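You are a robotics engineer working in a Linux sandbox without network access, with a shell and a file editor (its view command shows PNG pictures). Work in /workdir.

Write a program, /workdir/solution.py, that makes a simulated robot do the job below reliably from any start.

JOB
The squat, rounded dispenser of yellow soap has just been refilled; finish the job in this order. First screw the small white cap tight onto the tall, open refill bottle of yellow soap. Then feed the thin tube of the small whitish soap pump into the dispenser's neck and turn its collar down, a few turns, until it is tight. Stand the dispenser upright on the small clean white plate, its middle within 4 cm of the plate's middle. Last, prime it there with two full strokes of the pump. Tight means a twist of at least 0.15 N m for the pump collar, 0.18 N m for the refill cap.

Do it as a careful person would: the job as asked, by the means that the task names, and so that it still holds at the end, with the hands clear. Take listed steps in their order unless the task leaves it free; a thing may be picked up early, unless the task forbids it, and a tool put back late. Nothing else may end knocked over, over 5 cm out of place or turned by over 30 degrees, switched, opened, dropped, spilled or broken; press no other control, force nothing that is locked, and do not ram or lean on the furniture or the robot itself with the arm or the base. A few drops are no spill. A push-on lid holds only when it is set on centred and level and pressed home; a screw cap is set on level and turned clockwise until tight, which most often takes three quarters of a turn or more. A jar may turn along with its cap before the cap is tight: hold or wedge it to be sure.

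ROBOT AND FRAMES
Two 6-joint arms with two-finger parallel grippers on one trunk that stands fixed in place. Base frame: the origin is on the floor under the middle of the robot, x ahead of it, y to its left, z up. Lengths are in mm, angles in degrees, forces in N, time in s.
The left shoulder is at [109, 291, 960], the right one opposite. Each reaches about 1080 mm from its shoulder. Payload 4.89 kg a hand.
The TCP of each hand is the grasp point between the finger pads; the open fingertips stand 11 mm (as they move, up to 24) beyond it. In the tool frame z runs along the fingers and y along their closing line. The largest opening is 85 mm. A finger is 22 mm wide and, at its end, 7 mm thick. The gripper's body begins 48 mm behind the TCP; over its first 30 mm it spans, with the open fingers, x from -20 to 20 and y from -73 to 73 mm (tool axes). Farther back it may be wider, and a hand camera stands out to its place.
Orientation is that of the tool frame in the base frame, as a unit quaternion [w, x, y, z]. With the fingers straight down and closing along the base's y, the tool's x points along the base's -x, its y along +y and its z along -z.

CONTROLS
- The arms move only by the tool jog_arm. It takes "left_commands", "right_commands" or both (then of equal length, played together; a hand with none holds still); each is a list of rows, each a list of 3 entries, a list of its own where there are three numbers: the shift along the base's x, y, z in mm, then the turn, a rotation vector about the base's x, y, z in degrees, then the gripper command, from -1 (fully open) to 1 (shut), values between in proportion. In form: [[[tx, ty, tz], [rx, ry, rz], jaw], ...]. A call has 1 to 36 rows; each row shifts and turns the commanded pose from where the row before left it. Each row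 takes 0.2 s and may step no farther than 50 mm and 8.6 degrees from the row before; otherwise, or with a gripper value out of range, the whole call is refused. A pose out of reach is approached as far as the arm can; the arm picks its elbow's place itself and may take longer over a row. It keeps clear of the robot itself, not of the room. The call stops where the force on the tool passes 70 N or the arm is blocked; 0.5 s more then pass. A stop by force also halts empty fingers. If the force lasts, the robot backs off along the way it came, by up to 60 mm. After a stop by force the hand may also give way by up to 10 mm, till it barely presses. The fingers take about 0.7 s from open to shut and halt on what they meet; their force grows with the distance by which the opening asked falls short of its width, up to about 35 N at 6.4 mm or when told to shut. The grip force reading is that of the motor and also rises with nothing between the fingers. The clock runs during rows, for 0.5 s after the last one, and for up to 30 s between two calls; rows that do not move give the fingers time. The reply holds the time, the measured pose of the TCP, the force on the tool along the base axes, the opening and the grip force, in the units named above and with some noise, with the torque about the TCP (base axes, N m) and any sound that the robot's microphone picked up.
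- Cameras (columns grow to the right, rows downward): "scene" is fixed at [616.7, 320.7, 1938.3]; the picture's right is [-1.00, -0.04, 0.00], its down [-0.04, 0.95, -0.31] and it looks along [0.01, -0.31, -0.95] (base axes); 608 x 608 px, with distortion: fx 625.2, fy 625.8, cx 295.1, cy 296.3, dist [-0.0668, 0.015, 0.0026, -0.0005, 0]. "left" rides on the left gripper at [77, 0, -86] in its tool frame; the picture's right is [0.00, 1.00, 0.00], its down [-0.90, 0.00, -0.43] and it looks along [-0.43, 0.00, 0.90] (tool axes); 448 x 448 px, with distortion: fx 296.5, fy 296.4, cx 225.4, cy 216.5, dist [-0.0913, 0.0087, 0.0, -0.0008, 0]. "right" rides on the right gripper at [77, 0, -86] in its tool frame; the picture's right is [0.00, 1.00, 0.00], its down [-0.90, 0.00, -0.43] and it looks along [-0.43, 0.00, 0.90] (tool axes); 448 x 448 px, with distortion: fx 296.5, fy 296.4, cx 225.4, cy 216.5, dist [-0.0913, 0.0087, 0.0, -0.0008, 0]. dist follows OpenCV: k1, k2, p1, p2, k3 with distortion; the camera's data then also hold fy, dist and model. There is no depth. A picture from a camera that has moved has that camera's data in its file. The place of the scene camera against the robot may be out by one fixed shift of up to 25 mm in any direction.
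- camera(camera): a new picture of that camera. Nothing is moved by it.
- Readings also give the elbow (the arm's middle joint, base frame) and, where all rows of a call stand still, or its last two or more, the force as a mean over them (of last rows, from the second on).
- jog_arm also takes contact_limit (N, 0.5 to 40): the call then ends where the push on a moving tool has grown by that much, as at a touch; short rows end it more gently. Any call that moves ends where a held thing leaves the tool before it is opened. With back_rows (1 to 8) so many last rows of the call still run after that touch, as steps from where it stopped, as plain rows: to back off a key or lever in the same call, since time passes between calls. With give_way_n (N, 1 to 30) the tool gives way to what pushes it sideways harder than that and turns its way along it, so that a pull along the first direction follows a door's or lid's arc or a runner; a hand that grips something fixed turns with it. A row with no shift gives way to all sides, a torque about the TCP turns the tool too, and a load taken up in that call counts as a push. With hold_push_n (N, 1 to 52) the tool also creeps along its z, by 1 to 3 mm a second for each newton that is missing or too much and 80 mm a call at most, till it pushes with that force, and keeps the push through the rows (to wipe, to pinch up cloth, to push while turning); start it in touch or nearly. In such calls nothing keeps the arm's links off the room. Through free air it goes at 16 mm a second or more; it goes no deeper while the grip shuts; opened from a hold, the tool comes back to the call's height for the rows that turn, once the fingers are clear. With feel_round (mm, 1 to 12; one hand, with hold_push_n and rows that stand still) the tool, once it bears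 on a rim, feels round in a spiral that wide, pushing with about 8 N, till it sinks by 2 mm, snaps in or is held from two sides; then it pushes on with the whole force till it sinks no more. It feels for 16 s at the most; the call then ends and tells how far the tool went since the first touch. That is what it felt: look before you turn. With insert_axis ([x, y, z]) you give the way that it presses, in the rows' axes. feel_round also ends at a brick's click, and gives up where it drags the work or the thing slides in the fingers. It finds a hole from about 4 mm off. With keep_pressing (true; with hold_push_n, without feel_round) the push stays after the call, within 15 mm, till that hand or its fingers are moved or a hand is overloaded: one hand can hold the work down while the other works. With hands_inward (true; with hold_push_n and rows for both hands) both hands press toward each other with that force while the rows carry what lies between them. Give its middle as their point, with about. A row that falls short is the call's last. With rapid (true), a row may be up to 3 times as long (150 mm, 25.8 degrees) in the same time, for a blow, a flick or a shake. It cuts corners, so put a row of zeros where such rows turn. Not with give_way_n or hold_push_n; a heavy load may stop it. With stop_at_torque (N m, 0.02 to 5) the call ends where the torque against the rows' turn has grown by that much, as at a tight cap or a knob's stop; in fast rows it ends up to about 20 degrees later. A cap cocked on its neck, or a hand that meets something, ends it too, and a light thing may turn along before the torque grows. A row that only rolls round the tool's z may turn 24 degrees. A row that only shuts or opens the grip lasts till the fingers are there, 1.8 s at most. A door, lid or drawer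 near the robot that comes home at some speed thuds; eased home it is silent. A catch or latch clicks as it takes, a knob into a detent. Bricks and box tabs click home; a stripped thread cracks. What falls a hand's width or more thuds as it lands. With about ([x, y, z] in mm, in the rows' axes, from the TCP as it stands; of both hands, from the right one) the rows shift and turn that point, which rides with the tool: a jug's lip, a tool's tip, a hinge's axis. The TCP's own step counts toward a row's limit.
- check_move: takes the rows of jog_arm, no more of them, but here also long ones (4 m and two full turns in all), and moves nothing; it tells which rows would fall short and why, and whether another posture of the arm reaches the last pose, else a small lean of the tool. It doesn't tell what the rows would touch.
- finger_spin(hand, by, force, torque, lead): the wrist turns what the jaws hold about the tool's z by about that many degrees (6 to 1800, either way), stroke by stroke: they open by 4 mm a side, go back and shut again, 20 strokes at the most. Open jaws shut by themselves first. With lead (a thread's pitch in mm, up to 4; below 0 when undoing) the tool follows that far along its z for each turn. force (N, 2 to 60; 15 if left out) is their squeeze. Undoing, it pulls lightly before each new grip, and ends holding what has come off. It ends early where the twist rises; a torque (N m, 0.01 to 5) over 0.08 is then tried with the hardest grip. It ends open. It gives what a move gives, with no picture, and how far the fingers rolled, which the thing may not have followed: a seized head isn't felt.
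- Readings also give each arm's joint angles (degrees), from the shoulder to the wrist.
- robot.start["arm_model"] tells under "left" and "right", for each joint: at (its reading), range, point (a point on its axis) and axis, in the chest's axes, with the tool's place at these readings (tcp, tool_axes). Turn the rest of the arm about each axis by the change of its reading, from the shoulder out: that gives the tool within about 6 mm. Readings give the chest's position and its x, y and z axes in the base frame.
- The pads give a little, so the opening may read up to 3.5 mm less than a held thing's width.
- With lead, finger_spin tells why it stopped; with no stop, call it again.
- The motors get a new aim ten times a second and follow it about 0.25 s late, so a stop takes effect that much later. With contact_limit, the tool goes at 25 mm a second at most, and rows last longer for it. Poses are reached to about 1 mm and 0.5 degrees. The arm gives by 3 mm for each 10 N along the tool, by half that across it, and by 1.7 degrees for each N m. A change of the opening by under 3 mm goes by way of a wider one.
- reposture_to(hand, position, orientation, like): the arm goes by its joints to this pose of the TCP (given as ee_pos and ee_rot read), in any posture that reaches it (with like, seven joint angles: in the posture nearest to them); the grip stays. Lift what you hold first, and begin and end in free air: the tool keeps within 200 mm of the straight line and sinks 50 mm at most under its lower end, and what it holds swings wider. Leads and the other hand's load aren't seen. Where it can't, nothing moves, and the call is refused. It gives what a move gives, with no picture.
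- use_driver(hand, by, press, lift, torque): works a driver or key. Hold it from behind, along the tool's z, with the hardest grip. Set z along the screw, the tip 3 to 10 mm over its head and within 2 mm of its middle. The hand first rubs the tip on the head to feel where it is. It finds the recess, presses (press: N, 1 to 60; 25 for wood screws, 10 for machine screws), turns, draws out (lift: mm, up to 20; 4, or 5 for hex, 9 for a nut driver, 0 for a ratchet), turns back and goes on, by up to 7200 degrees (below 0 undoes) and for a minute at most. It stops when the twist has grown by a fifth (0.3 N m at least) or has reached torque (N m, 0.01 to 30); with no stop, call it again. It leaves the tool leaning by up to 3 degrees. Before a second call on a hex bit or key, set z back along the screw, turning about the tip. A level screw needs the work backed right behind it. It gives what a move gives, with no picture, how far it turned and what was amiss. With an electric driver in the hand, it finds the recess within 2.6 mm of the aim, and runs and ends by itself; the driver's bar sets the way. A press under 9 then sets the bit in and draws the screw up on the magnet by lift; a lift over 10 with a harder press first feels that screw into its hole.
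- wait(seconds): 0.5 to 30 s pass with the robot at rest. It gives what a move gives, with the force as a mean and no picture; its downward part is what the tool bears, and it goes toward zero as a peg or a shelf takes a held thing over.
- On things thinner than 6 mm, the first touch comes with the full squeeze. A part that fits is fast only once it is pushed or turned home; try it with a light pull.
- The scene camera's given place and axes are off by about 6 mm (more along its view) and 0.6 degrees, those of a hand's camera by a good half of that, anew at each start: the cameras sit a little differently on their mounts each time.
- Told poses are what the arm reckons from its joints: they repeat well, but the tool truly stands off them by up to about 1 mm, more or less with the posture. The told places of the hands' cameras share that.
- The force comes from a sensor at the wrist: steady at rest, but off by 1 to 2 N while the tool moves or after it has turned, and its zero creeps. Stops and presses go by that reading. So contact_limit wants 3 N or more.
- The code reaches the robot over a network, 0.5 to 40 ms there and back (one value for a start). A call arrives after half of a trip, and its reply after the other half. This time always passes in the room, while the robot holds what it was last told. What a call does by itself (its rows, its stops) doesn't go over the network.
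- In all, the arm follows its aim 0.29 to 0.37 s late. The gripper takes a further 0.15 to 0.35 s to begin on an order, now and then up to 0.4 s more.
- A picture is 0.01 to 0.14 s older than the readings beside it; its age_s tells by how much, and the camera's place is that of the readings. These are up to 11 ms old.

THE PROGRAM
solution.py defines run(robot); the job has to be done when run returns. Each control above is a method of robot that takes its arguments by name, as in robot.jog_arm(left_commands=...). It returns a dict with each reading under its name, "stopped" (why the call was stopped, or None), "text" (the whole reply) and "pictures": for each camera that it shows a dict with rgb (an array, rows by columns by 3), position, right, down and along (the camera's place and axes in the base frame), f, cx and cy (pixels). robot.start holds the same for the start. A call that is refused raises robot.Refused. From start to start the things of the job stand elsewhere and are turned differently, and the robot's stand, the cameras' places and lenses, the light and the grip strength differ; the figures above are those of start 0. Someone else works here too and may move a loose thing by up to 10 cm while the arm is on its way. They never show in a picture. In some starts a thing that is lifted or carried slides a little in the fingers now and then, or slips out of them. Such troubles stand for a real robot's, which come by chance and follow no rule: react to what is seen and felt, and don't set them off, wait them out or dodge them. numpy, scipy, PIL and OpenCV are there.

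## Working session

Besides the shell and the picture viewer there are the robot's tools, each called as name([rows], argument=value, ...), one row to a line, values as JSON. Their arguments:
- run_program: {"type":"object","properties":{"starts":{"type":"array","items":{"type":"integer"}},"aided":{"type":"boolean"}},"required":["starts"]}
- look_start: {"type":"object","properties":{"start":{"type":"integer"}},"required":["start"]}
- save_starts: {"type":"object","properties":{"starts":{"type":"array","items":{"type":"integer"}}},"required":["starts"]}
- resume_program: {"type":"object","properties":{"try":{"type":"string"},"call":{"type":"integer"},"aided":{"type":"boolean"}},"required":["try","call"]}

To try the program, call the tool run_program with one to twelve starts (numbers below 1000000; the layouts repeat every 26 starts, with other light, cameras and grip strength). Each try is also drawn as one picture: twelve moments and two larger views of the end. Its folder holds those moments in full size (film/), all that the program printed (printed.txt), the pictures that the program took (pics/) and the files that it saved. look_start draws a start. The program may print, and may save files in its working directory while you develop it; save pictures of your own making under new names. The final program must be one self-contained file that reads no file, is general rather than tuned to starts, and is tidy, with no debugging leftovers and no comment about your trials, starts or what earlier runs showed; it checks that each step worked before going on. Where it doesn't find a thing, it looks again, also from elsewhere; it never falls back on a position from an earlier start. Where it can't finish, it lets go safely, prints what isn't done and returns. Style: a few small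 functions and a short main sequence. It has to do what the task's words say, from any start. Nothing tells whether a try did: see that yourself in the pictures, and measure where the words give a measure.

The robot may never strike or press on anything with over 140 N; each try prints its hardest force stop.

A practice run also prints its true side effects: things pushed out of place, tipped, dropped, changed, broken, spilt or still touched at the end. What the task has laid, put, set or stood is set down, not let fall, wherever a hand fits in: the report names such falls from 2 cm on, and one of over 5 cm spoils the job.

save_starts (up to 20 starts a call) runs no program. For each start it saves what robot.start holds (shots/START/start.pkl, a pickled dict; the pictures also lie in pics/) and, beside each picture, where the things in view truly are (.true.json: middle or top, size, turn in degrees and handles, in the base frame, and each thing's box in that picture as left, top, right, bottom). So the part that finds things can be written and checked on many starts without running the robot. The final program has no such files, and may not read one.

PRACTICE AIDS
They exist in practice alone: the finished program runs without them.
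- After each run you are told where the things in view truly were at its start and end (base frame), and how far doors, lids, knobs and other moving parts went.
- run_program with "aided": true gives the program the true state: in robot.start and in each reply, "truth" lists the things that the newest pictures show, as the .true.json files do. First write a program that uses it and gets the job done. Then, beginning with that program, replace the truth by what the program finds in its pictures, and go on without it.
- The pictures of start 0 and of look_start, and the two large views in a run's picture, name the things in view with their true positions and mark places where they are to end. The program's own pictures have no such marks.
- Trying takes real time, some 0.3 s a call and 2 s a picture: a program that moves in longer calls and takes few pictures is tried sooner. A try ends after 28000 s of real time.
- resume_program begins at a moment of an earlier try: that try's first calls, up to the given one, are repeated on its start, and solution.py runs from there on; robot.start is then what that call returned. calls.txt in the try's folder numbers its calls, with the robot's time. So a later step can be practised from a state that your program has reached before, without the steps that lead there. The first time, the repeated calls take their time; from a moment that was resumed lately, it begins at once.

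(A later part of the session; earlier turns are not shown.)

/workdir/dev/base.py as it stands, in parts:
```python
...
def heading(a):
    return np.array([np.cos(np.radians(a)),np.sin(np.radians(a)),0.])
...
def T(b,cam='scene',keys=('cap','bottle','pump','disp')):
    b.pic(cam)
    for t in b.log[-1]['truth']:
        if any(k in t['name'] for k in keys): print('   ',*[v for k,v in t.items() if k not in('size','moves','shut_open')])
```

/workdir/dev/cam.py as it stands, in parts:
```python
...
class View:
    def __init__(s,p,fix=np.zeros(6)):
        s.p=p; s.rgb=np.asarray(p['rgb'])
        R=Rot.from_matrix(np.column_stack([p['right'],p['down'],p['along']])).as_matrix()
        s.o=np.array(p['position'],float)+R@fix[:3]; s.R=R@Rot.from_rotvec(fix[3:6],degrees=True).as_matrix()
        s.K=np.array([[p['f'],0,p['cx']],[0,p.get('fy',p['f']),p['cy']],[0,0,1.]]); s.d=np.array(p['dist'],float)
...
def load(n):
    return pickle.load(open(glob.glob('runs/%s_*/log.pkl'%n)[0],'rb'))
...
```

View /workdir/v/a.png

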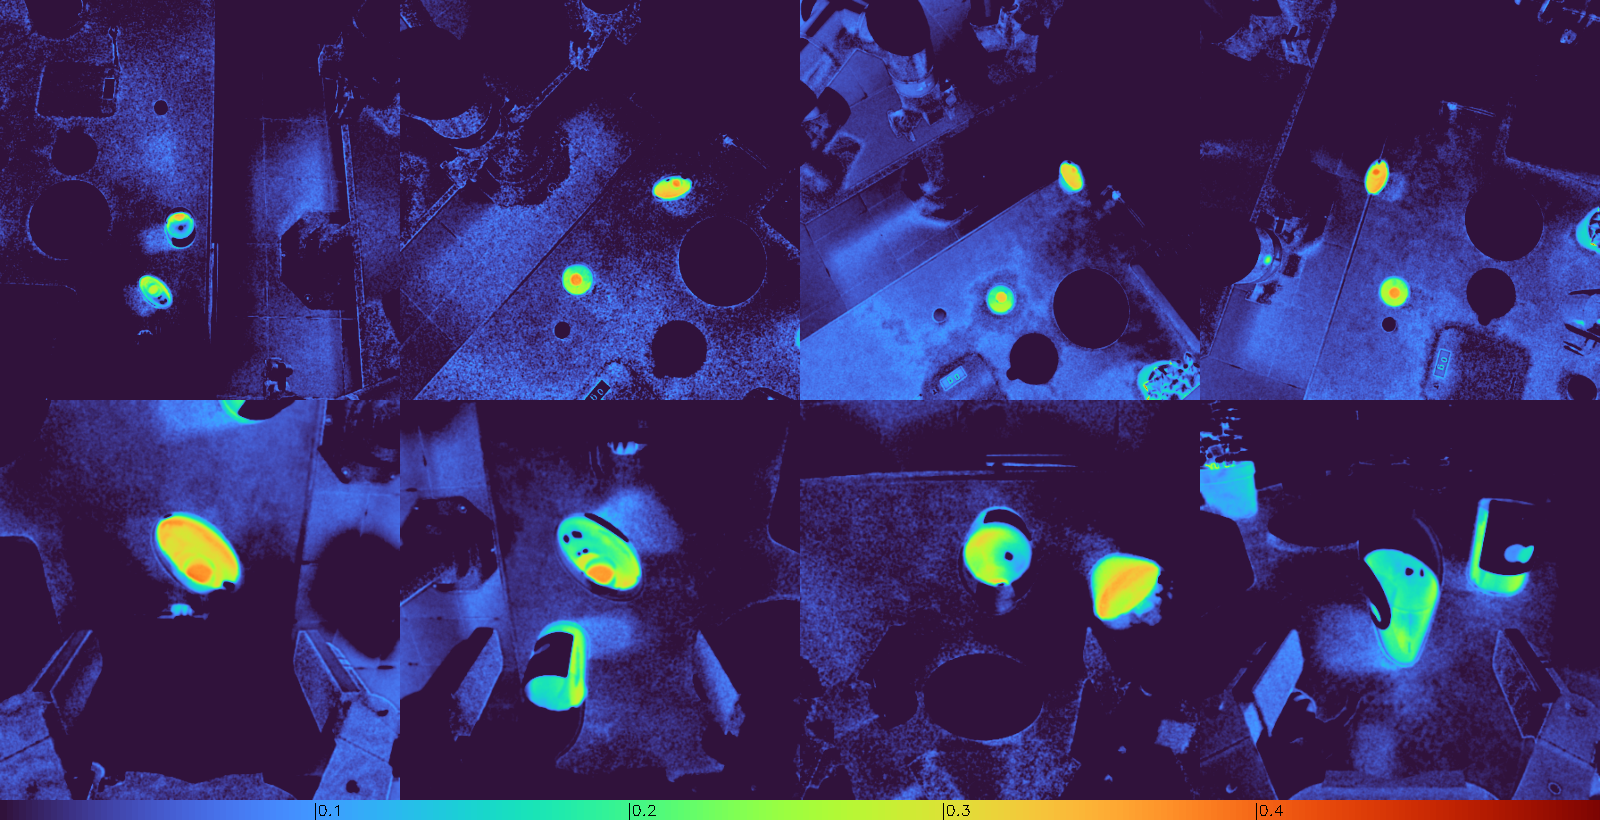

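```bash
cd /workdir && mkdir -p src && cat > src/a_geom.py <<'EOF'
"""Cap the refill bottle, fit the pump to the soap dispenser, stand it on the plate and prime it.

Lengths are in mm, angles in degrees. Poses are 4 x 4 matrices, in the base frame unless said
otherwise. Room is reckoned with spheres, as rows of x, y, z and radius.
"""
from dataclasses import dataclass
from functools import cached_property
from itertools import combinations, product

import cv2
import numpy as np
from numpy.linalg import inv, norm
from scipy.optimize import least_squares
from scipy.spatial.distance import cdist
from scipy.spatial.transform import Rotation

COUNTER = 900.0
HANDS = ("left", "right")
X, Y, Z = np.eye(3)


class Trouble(Exception):
    """A step did not work out."""


# ---------------------------------------------------------------- geometry

def shift(vector):
    pose = np.eye(4)
    pose[:3, 3] = vector
    return pose


def turn(vector):
    pose = np.eye(4)
    pose[:3, :3] = cv2.Rodrigues(np.radians(np.array(vector, float)))[0]
    return pose


def at(pose):
    return pose[:3, 3]


def apply(pose, points):
    return points @ pose[:3, :3].T + at(pose)


def turn_between(start, end):
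    return Rotation.from_matrix(end[:3, :3] @ start[:3, :3].T).as_rotvec(degrees=True)


def turn_about(point, vector):
    return shift(point) @ turn(vector) @ shift(-point)


def bearing(vector):
    return np.degrees(np.arctan2(vector[1], vector[0]))


def wrap(angle):
    return (angle + 180) % 360 - 180


def aim(point, heading, lean=0, short=0):
    """Tool pose `short` before a point, the fingers leaning from straight down toward a heading."""
    return shift(point) @ turn(heading * Z) @ turn((180 - lean) * Y) @ shift(-short * Z)


def beads(start, end, radius, count):
    return np.linspace([*start, radius], [*end, radius], count)


def placed(pose, spheres):
    return np.column_stack([apply(pose, spheres[:, :3]), spheres[:, 3]])


def gap(some, others):
    return (cdist(some[:, :3], others[:, :3]) - some[:, 3:] - others[:, 3]).min()


# ---------------------------------------------------------------- the things

def rings(*sections):
    """Points of a convex part with level oval sections, each (z, radius) or (z, half x, half y)."""
    angle = np.linspace(0, 2 * np.pi, 40, endpoint=False)
    return np.vstack([np.outer(np.cos(angle), half[0] * X) + np.outer(np.sin(angle), half[-1] * Y) + z * Z
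                      for z, *half in sections])


def rods(radius, *corners):
    """Convex parts of a bent rod."""
    ball = radius * rings((-1, 0), (-0.7, 0.7), (0, 1), (0.7, 0.7), (1, 0))[::4]
    return [np.vstack([ball + start, ball + end]) for start, end in zip(corners, corners[1:])]


@dataclass
class Shape:
    """A thing in its own frame: z is its axis, x its long side or nozzle."""
    colour: str
    parts: list                  # convex parts that show this colour
    spheres: np.ndarray
    rests: tuple = (np.eye(4),)  # ways to lie on the counter
    round: bool = True


SHAPES = {
    "bottle": Shape("yellow", [rings((2, 28), (7, 32), (93, 32))],
                    np.vstack([beads(20 * Z, 130 * Z, 35, 7), beads(160 * Z, 176 * Z, 20, 2)])),
    "dispenser": Shape("yellow", [rings((2, 28, 14), (25, 36, 19), (50, 42, 22), (72, 44, 23))],
                       np.vstack([beads((x / 2, 0, 22), (x, 0, 90), 25, 4) for x in (-21, 21)]
                                 + [beads(80 * Z, 108 * Z, 25, 2)]), round=False),
    "cap": Shape("white", [rings((0, 16.5), (17.5, 16.5))], beads(9 * Z, 9 * Z, 18, 1)),
    "pump": Shape("white",
                  [rings((0, 14.5), (16, 14.5), (19, 12.5)), rings((19, 8), (23, 8)), rings((23, 5), (37, 6)),
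                   rings((37, 6), (42, 11.3), (45, 11.3)), rings((-19, 5.5), (0, 5.5)),
                   *rods(2.8, (10, 0, 41.5), (26, 0, 41.5), (35, 0, 37.5)),
                   *rods(2, (0, 0, -19), (0, 0, -65), (0, 4, -105))],
                  np.vstack([beads(8 * Z, 34 * Z, 16, 3), beads(-105 * Z, -15 * Z, 7, 8),
                             beads((20, 0, 41), (33, 0, 39), 6, 2)]),
                  tuple(shift(14.5 * Z) @ turn(-90 * Y) @ turn(roll * Z) for roll in (-109, 109)), round=False),
    "plate": Shape("white", [rings((19, 100))],
                   np.insert(rings((5, 86), (-3, 65))[::2], 3, 16, axis=1)),
    "funnel": Shape("blue", [rings((0, 57), (8, 57), (75, 9)), rings((75, 9), (125, 5))],
                    np.array([[0, 0, 0, 62], [0, 0, 45, 32], [0, 0, 85, 16], [0, 0, 115, 14]], float)),
}


EOF
cat > src/b_vision.py <<'EOF'
# ---------------------------------------------------------------- vision

class View:
    """A picture with its camera's pose; `fix` corrects the told pose, `cover` hides a part of it."""

    def __init__(self, picture, fix=np.eye(4), cover=()):
        self.picture, self.cover = picture, cover
        told = shift(picture["position"])
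        told[:3, :3] = np.column_stack([picture[axis] for axis in ("right", "down", "along")])
        self.pose = told @ fix
        self.lens = np.array([[picture["f"], 0, picture["cx"]],
                              [0, picture.get("fy", picture["f"]), picture["cy"]], Z])
        self.distortion = np.array(picture.get("dist", np.zeros(5)), float)

    def pixels(self, points):
        local = (points - at(self.pose)) @ self.pose[:3, :3]
        x, y = np.clip(local[..., :2] / np.maximum(local[..., 2:], 1), -1.3, 1.3).T
        k1, k2, p1, p2, k3 = self.distortion
        square = x * x + y * y
        gain = 1 + square * (k1 + square * (k2 + square * k3)) + 2 * (p1 * y + p2 * x)
        bent = np.array([x * gain + p2 * square, y * gain + p1 * square]).T
        return bent * self.lens.diagonal()[:2] + self.lens[:2, 2]

    def on_level(self, pixels, height):
        flat = cv2.undistortPoints(np.array(pixels, float).reshape(-1, 1, 2), self.lens, self.distortion)
        rays = np.insert(flat[:, 0], 2, 1, axis=1) @ self.pose[:3, :3].T
        return at(self.pose) + rays * (height - self.pose[2, 3]) / np.minimum(rays[:, 2:], -1e-3)

    @cached_property
    def layers(self):
        """How white, yellow and blue each pixel is, and whether the sight there is clear."""
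        rgb = cv2.GaussianBlur(np.array(self.picture["rgb"], np.float32), (0, 0), 0.7) + 1
        grey = rgb.mean(axis=2)
        plain = (grey > np.percentile(grey, 30)) & (grey <= np.percentile(grey, 90))
        red, green, blue = np.moveaxis(rgb / np.median(rgb[plain] / grey[plain, None], axis=0), 2, 0)
        clear = np.ones_like(grey)
        for sphere in self.cover:
            rim = self.pixels(rods(sphere[3], sphere[:3], sphere[:3])[0])
            cv2.fillConvexPoly(clear, cv2.convexHull(rim.astype(np.int32)), 0)
        yellow = (np.minimum(red, green) - blue) / (np.maximum(red, green) + 40)
        return {"white": np.minimum(green, blue) / 255, "yellow": np.clip(yellow * 3, 0, 0.8),
                "blue": np.clip((blue - red) / (blue + 40) * 1.5, 0, 0.8), "grey": grey, "clear": clear}

    def read(self, layer, pixels):
        pixels = pixels.astype(np.float32)
        return cv2.remap(self.layers[layer], pixels[..., 0], pixels[..., 1], cv2.INTER_LINEAR)


def outline(view, shape, pose):
    """Points of a shape that lie on its outline in the picture, and the outward normals there."""
    hulls, points, normals, owners = [], [], [], []
    for owner, part in enumerate(shape.parts):
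        flat = view.pixels(apply(pose, part)).astype(np.float32)
        loop = cv2.convexHull(flat, returnPoints=False)[:, 0]
        hulls.append(flat[loop])
        loop = np.append(loop, loop[0])
        sides = np.diff(flat[loop], axis=0) + 1e-6
        way = np.append(0, np.cumsum(norm(sides, axis=1)))
        stops = np.arange(0, way[-1], max(2, way[-1] / 150))
        side = np.searchsorted(way, stops, "right").clip(1, len(sides)) - 1
        points += list(np.transpose([np.interp(stops, way, column) for column in part[loop].T]))
        normals += list(sides[side, ::-1] * (1, -1) / norm(sides[side], axis=1, keepdims=True))
        owners += [owner] * len(stops)
    points, normals = np.array(points), np.array(normals)
    outer = [all(cv2.pointPolygonTest(hull, pixel, True) < -1.5 for index, hull in enumerate(hulls) if index != owner)
             for pixel, owner in zip(view.pixels(apply(pose, points)), owners)]
    return points[outer], normals[outer]


def edges(view, shape, pose, reach):
    """For the outline points in clear sight: point, normal, best edge within reach and its strength."""
    points, normals = outline(view, shape, pose)
    if not len(points):
        return points, normals, normals, np.zeros(0)
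    pixels = view.pixels(apply(pose, points))
    steps = np.arange(-reach - 1, reach + 1.1, 0.5)
    lines = pixels[:, None] + normals[:, None] * steps[:, None]
    values, clear = view.read(shape.colour, lines), view.read("clear", lines) > 0.99
    drops = np.maximum(values[:, :-4] - values[:, 4:], 0) * clear[:, :-4] * clear[:, 4:]
    steps = steps[2:-2]
    best = np.argmax(drops / (values[:, 4:] + 0.15) * (1 - 0.5 * (steps / reach) ** 2), axis=1)
    weights = drops ** 2 * (abs(steps - steps[best, None]) <= 1.5) + 1e-12
    offsets = weights @ steps / weights.sum(axis=1)
    seen = clear[:, clear.shape[1] // 2]
    found = pixels + normals * offsets[:, None]
    return points[seen], normals[seen], found[seen], drops[np.arange(len(best)), best][seen]


def fit(view, shape, pose, freedom):
    """Pull a pose onto the picture's edges. Gives it with the share of its outline that lies on one.

    Each row of `freedom` is a likely shift and turn, in the base axes.
    """
    def moved(amounts):
        change = amounts @ freedom
        return shift(change[:3]) @ turn_about(at(pose), change[3:]) @ pose

    def misses(amounts):
        return ((view.pixels(apply(moved(amounts), points)) - found) * normals).sum(axis=1)

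    amounts = np.zeros(len(freedom))
    for reach in (12, 8, 5, 3, 3):
        points, normals, found, strength = edges(view, shape, moved(amounts), reach)
        if len(points) < 12:
            return pose, 0.0
        weights = np.minimum(strength / 0.08, 1)
        amounts = least_squares(lambda trial: np.append(misses(trial) * weights, trial), amounts,
                                loss="cauchy", f_scale=reach / 4, max_nfev=12).x
    return moved(amounts), np.mean((abs(misses(amounts)) < 1.3) & (strength > 0.04))


def guesses(view, shape):
    """Resting poses whose outline is about that of a patch of the shape's colour, the likeliest first."""
    compass = rings((0, 1))[::2, :2].T
    points = np.vstack(shape.parts)[::3]
    ranked = []
    for level, rest in product((0.24, 0.3, 0.38, 0.48, 0.6, 0.75), shape.rests):
        patches = (view.layers[shape.colour] * view.layers["clear"] > level).astype(np.uint8)
        middle = apply(rest, (points.min(axis=0) + points.max(axis=0)) / 2)
        yaws = [0] if shape.round and abs(rest[2, 2]) > 0.9 else range(0, 360, 10)
        for patch in cv2.findContours(patches, cv2.RETR_LIST, cv2.CHAIN_APPROX_NONE)[0]:
            if len(patch) < 25:
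                continue
            extent = (patch[:, 0] @ compass).max(axis=0)
            spot = view.on_level(compass @ extent / 10, COUNTER + middle[2])[0]
            size = np.ptp(points, axis=0).max() * view.lens[0, 0] / norm(spot - at(view.pose))
            if not (440 < spot[0] < 1100 and abs(spot[1]) < 700 and 0.4 < np.ptp(patch, axis=0).max() / size < 1.8):
                continue
            for yaw in yaws:
                pose = shift(spot) @ turn(yaw * Z) @ shift(-middle) @ rest
                own = (view.pixels(apply(pose, points)) @ compass).max(axis=0)
                miss = abs(extent - own - compass @ (extent - own) @ compass / 10).mean() / size
                if miss < 0.13:
                    ranked.append((miss, shift(spot - view.on_level(compass @ own / 10, spot[2])[0]) @ pose))
    return [pose for _, pose in sorted(ranked, key=lambda entry: entry[0])]


def on_counter(shape, pose):
    """The freedom of a thing that rests on the counter."""
    upright = shape.round and abs(pose[2, 2]) > 0.9
    return np.diag([20.0, 20, 0, 0, 0, 20])[[0, 1] if upright else [0, 1, 5]]


def find(view, name):
    """The pose of a thing that rests on the counter and how well it fits; None if it isn't seen."""
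    shape, tried = SHAPES[name], []
    for pose in guesses(view, shape):
        if len(tried) < 6 and not any(norm(at(pose) - at(other)) < 8 and norm(turn_between(pose, other)) < 35
                                      for other in tried):
            tried.append(pose)
    fits = [fit(view, shape, pose, on_counter(shape, pose)) for pose in tried]
    return max([entry for entry in fits if entry[1] > 0.3], key=lambda entry: entry[1], default=(None, 0))


def texture_matches(views, centre):
    """Pixel pairs that show the same spot of the counter, for each pair of views."""
    half, slack = 16, 24
    steps = np.arange(-300.0, 300)
    ground = np.dstack([*np.meshgrid(centre[0] + steps, centre[1] + steps), np.full((600, 600), COUNTER)])
    grains, usable = [], []
    for view in views:
        pixels = view.pixels(ground)
        shade = np.log(view.read("grey", pixels) + 10)
        grain = cv2.GaussianBlur(shade, (0, 0), 1) - cv2.GaussianBlur(shade, (0, 0), 5)
        bare = (view.read("clear", pixels) > 0.99) & (abs(grain) < 0.3)
        grains.append(grain)
        usable.append(cv2.erode(bare.astype(np.uint8), np.ones((2 * half + 5,) * 2)))
    for one, two in combinations(range(len(views)), 2):
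        pairs = []
        for row, column in product(range(half + slack, 600 - half - slack, 24), repeat=2):
            if usable[one][row, column] and usable[two][row, column]:
                patch, area = (cv2.getRectSubPix(grains[index], (2 * size + 1,) * 2, (column, row))
                               for index, size in ((one, half), (two, half + slack)))
                scores = cv2.matchTemplate(area, patch, cv2.TM_CCOEFF_NORMED)
                _, top, _, (u, v) = cv2.minMaxLoc(scores)
                if top > 0.65 and 0 < u < 2 * slack and 0 < v < 2 * slack:
                    before, after = scores[[v, v - 1], [u - 1, u]], scores[[v, v + 1], [u + 1, u]]
                    offset = np.array([u, v]) - slack + (before - after) / (before + after - 2 * top - 1e-9) / 2
                    pairs.append([ground[row, column], ground[row, column] + np.append(offset, 0)])
        if pairs:
            pairs = np.array(pairs)
            yield one, two, views[one].pixels(pairs[:, 0]), views[two].pixels(pairs[:, 1])


def mount_fix(views, centre):
    """The correction of a hand camera's told pose that makes its views of the counter agree."""
    def fix(amounts):
        return shift(4 * amounts[:3]) @ turn(0.3 * amounts[3:])

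    def misses(amounts):
        fixed = [View(view.picture, fix(amounts)) for view in views]
        return np.concatenate([(fixed[two].pixels(fixed[one].on_level(first, COUNTER)) - second).ravel()
                               for one, two, first, second in matches] + [amounts / 2])

    matches = list(texture_matches(views, centre))
    if sum(len(match[2]) for match in matches) < 40:
        raise Trouble("a hand camera sees too little of the counter")
    rough = least_squares(misses, np.zeros(6), loss="soft_l1").x
    return fix(least_squares(misses, rough, loss="cauchy", f_scale=0.7).x)


EOF
cat src/a_geom.py src/b_vision.py > dev/vis.py
cat > dev/t4.py <<'EOF'
import sys; sys.path.insert(0,'dev')
import cam, time, pickle
from vis import *
L=cam.load('003')
def tool(e):
    h=e['cam'];q=e['state'][h+'_ee_rot'];T=shift(e['state'][h+'_ee_pos']);T[:3,:3]=Rotation.from_quat([*q[1:],q[0]]).as_matrix();return T
def cover(e):
    return placed(tool(e),np.array([[0,s*y,z,r] for s in(-1,1) for y,z,r in((49,2,15),(49,-19,16),(55,-39,24),(15,-72,30))],float))
V={}
for h,c,sel in (('left',[708,256],slice(0,8)),('right',[708,100],slice(2,7))):
    E=[e for e in L if e['cam']==h]
    for mode in (0,1):
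        if mode:
            for e in E: e['pic']['position']=apply(tool(e),np.array([77,0,-86.]))
        vs=[View(e['pic'],cover=cover(e)) for e in E[sel]]
        t=time.time(); F=mount_fix(vs,c); vv=[View(v.picture,F) for v in vs]
        r=np.concatenate([(vv[j].pixels(vv[i].on_level(a,900))-b).ravel() for i,j,a,b in texture_matches(vs,c)])
        print(h,mode,at(F),turn_between(np.eye(4),F),len(r),np.median(abs(r)),time.time()-t)
    V[h]=[View(e['pic'],F,cover(e)) for e in E]
pickle.dump(V,open('dev/V0.pkl','wb'))
for h in V:
    for i,v in enumerate(V[h]):
        for n in SHAPES:
            t=time.time();p,q=find(v,n)
            if p is not None: print(h,i,n,at(p),'%.1f q %.2f t %.2f'%(bearing(p[:3,0 if n!='pump' else 2]),q,time.time()-t))
EOF
python3 dev/t4.py
```

```text
left 0 [1.46 4.61 6.83] [-0.01  0.11  0.06] 1936 0.39758096361825324 0.7851026058197021
left 1 [1.12 4.53 7.23] [-0.05  0.17  0.05] 1952 0.2500841811399255 0.7016136646270752
right 0 [ 1.85  2.98 -6.71] [-0.36  0.01  0.25] 1252 0.24812714722808948 0.45532965660095215
right 1 [ 1.82  2.76 -4.65] [-0.31  0.04  0.17] 1236 0.34262087092837845 0.4658031463623047
left 0 dispenser [710.83 251.17 900.  ] 145.2 q 0.79 t 0.14
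left 0 cap [918.17 652.63 900.  ] 0.0 q 0.67 t 0.08
left 0 pump [741.97 356.75 914.5 ] -179.1 q 0.93 t 0.35
left 1 pump [741.   356.97 914.5 ] -179.0 q 0.75 t 0.28
left 2 cap [735.32 356.32 900.  ] 0.0 q 0.34 t 0.03
left 2 pump [741.53 357.06 914.5 ] -179.0 q 0.63 t 0.28
left 3 bottle [659.35 113.92 900.  ] 0.0 q 0.58 t 0.06
left 3 dispenser [707.5  254.09 900.  ] -40.1 q 0.47 t 0.14
left 3 pump [741.62 356.7  914.5 ] -179.3 q 0.89 t 0.40
left 3 plate [988.5 348.8 900. ] 0.0 q 0.35 t 0.06
left 4 bottle [707.49 253.56 900.  ] 0.0 q 0.33 t 0.03
left 4 dispenser [711.27 256.78 900.  ] 153.4 q 0.59 t 0.15
left 4 pump [740.73 356.38 914.5 ] -178.1 q 0.90 t 0.32
left 5 bottle [657.75 113.95 900.  ] 0.0 q 0.49 t 0.05
left 5 dispenser [707.99 253.96 900.  ] -38.4 q 0.74 t 0.14
left 5 cap [487.4  175.43 900.  ] 0.0 q 0.32 t 0.06
left 5 pump [741.44 356.79 914.5 ] -179.1 q 0.83 t 0.35
left 6 bottle [655.48 116.56 900.  ] 0.0 q 0.57 t 0.06
left 6 dispenser [708.11 253.83 900.  ] 143.4 q 0.72 t 0.13
left 6 cap [ 730.08 -250.87  900.  ] 0.0 q 1.00 t 0.07
left 6 pump [ 880.38 -296.38  914.5 ] 97.1 q 0.65 t 0.30
left 6 plate [939.59  80.01 900.  ] 0.0 q 0.94 t 0.06
left 6 funnel [ 957.95 -111.16  900.  ] 0.0 q 0.59 t 0.04
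left 7 bottle [658.12 119.4  900.  ] 0.0 q 0.63 t 0.05
left 7 dispenser [707.86 255.14 900.  ] -38.6 q 0.75 t 0.13
left 7 cap [ 959.3  -295.35  900.  ] 0.0 q 0.45 t 0.08
left 7 pump [ 907.51 -331.02  914.5 ] 137.2 q 0.60 t 0.26
left 7 plate [940.06  80.04 900.  ] 0.0 q 0.91 t 0.06
left 7 funnel [ 959.81 -113.01  900.  ] 0.0 q 0.87 t 0.05
right 0 cap [ 730.34 -250.55  900.  ] 0.0 q 1.00 t 0.06
right 0 pump [ 592.5  -181.96  914.5 ] 92.1 q 0.69 t 0.30
right 1 cap [ 730.11 -250.11  900.  ] 0.0 q 0.61 t 0.03
right 2 bottle [658.88 106.81 900.  ] 0.0 q 0.55 t 0.06
right 2 dispenser [708.17 256.56 900.  ] -37.6 q 0.85 t 0.15
right 2 pump [740.86 355.58 914.5 ] -179.2 q 0.84 t 0.32
right 2 plate [938.9   79.94 900.  ] 0.0 q 1.00 t 0.03
right 3 bottle [657.48 106.25 900.  ] 0.0 q 0.45 t 0.05
right 3 dispenser [707.64 256.92 900.  ] 141.9 q 0.77 t 0.14
right 3 cap [671.51 186.6  900.  ] 0.0 q 0.37 t 0.07
right 3 pump [581.46  68.71 914.5 ] 92.8 q 0.35 t 0.32
right 4 bottle [658.37 107.11 900.  ] 0.0 q 0.62 t 0.04
right 4 dispenser [667.88 105.41 900.  ] -89.4 q 0.35 t 0.16
right 4 cap [ 730.03 -247.18  900.  ] 0.0 q 1.00 t 0.08
right 4 pump [594.91 138.08 914.5 ] -88.0 q 0.58 t 0.36
right 5 bottle [661.51 108.05 900.  ] 0.0 q 0.64 t 0.03
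right 5 dispenser [659.29  97.76 900.  ] -135.9 q 0.43 t 0.12
right 5 pump [975.72 -85.51 914.5 ] 22.7 q 0.43 t 0.29
right 5 plate [940.62  82.69 900.  ] 0.0 q 0.99 t 0.06
right 5 funnel [ 953.44 -101.16  900.  ] 0.0 q 0.81 t 0.05
right 6 bottle [660.02 107.17 900.  ] 0.0 q 0.55 t 0.03
right 6 dispenser [654.18 101.56 900.  ] -74.9 q 0.39 t 0.10
right 6 cap [773.46 615.36 900.  ] 0.0 q 0.70 t 0.06
right 6 pump [795.88 725.96 914.5 ] -97.5 q 0.62 t 0.21
right 7 bottle [709.88 190.19 900.  ] 0.0 q 0.50 t 0.03
right 7 pump [1090.9   460.29  914.5 ] 14.7 q 0.56 t 0.22
right 7 plate [942.9   80.24 900.  ] 0.0 q 1.00 t 0.02
right 7 funnel [ 956.41 -102.84  900.  ] 0.0 q 0.80 t 0.01
right 8 dispenser [750.98 278.46 900.  ] 66.3 q 0.72 t 0.10
right 8 cap [1064.09  468.99  900.  ] 0.0 q 0.57 t 0.03
right 8 pump [1009.29  -84.15  914.5 ] -4.0 q 0.50 t 0.23
right 8 plate [943.36  80.08 900.  ] 0.0 q 1.00 t 0.06
right 8 funnel [ 956.63 -102.72  900.  ] 0.0 q 0.81 t 0.01
```

```bash
cd /workdir; ls; ls src dev runs; cat src/a_geom.py
```

```text
dev
pics
runs
shots
solution.py
src
start0
v
dev:
V0.pkl
base.py
cam.py
e1.py
e2.py
e3.py
e4.py
e5.py
e6.py
e7.py
e8.py
kin.py
mont.py
t1.py
t2.py
t3.py
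t4.py
vis.py

runs:
003_start0
004_start1
005_start1
006_start1
007_start1
008_start1
009_start1
010_start1

src:
a_geom.py
b_vision.py
"""Cap the refill bottle, fit the pump to the soap dispenser, stand it on the plate and prime it.

Lengths are in mm, angles in degrees. Poses are 4 x 4 matrices, in the base frame unless said
otherwise. Room is reckoned with spheres, as rows of x, y, z and radius.
"""
from dataclasses import dataclass
from functools import cached_property
from itertools import combinations, product

import cv2
import numpy as np
from numpy.linalg import inv, norm
from scipy.optimize import least_squares
from scipy.spatial.distance import cdist
from scipy.spatial.transform import Rotation

COUNTER = 900.0
HANDS = ("left", "right")
X, Y, Z = np.eye(3)


class Trouble(Exception):
    """A step did not work out."""


# ---------------------------------------------------------------- geometry

def shift(vector):
    pose = np.eye(4)
    pose[:3, 3] = vector
    return pose


def turn(vector):
    pose = np.eye(4)
    pose[:3, :3] = cv2.Rodrigues(np.radians(np.array(vector, float)))[0]
    return pose


def at(pose):
    return pose[:3, 3]


def apply(pose, points):
    return points @ pose[:3, :3].T + at(pose)


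def turn_between(start, end):
    return Rotation.from_matrix(end[:3, :3] @ start[:3, :3].T).as_rotvec(degrees=True)


def turn_about(point, vector):
    return shift(point) @ turn(vector) @ shift(-point)


def bearing(vector):
    return np.degrees(np.arctan2(vector[1], vector[0]))


def wrap(angle):
    return (angle + 180) % 360 - 180


def aim(point, heading, lean=0, short=0):
    """Tool pose `short` before a point, the fingers leaning from straight down toward a heading."""
    return shift(point) @ turn(heading * Z) @ turn((180 - lean) * Y) @ shift(-short * Z)


def beads(start, end, radius, count):
    return np.linspace([*start, radius], [*end, radius], count)


def placed(pose, spheres):
    return np.column_stack([apply(pose, spheres[:, :3]), spheres[:, 3]])


def gap(some, others):
    return (cdist(some[:, :3], others[:, :3]) - some[:, 3:] - others[:, 3]).min()


# ---------------------------------------------------------------- the things

def rings(*sections):
    """Points of a convex part with level oval sections, each (z, radius) or (z, half x, half y)."""
    angle = np.linspace(0, 2 * np.pi, 40, endpoint=False)
    return np.vstack([np.outer(np.cos(angle), half[0] * X) + np.outer(np.sin(angle), half[-1] * Y) + z * Z
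                      for z, *half in sections])


def rods(radius, *corners):
    """Convex parts of a bent rod."""
    ball = radius * rings((-1, 0), (-0.7, 0.7), (0, 1), (0.7, 0.7), (1, 0))[::4]
    return [np.vstack([ball + start, ball + end]) for start, end in zip(corners, corners[1:])]


@dataclass
class Shape:
    """A thing in its own frame: z is its axis, x its long side or nozzle."""
    colour: str
    parts: list                  # convex parts that show this colour
    spheres: np.ndarray
    rests: tuple = (np.eye(4),)  # ways to lie on the counter
    round: bool = True


SHAPES = {
    "bottle": Shape("yellow", [rings((2, 28), (7, 32), (93, 32))],
                    np.vstack([beads(20 * Z, 130 * Z, 35, 7), beads(160 * Z, 176 * Z, 20, 2)])),
    "dispenser": Shape("yellow", [rings((2, 28, 14), (25, 36, 19), (50, 42, 22), (72, 44, 23))],
                       np.vstack([beads((x / 2, 0, 22), (x, 0, 90), 25, 4) for x in (-21, 21)]
                                 + [beads(80 * Z, 108 * Z, 25, 2)]), round=False),
    "cap": Shape("white", [rings((0, 16.5), (17.5, 16.5))], beads(9 * Z, 9 * Z, 18, 1)),
    "pump": Shape("white",
                  [rings((0, 14.5), (16, 14.5), (19, 12.5)), rings((19, 8), (23, 8)), rings((23, 5), (37, 6)),
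                   rings((37, 6), (42, 11.3), (45, 11.3)), rings((-19, 5.5), (0, 5.5)),
                   *rods(2.8, (10, 0, 41.5), (26, 0, 41.5), (35, 0, 37.5)),
                   *rods(2, (0, 0, -19), (0, 0, -65), (0, 4, -105))],
                  np.vstack([beads(8 * Z, 34 * Z, 16, 3), beads(-105 * Z, -15 * Z, 7, 8),
                             beads((20, 0, 41), (33, 0, 39), 6, 2)]),
                  tuple(shift(14.5 * Z) @ turn(-90 * Y) @ turn(roll * Z) for roll in (-109, 109)), round=False),
    "plate": Shape("white", [rings((19, 100))],
                   np.insert(rings((5, 86), (-3, 65))[::2], 3, 16, axis=1)),
    "funnel": Shape("blue", [rings((0, 57), (8, 57), (75, 9)), rings((75, 9), (125, 5))],
                    np.array([[0, 0, 0, 62], [0, 0, 45, 32], [0, 0, 85, 16], [0, 0, 115, 14]], float)),
}
```

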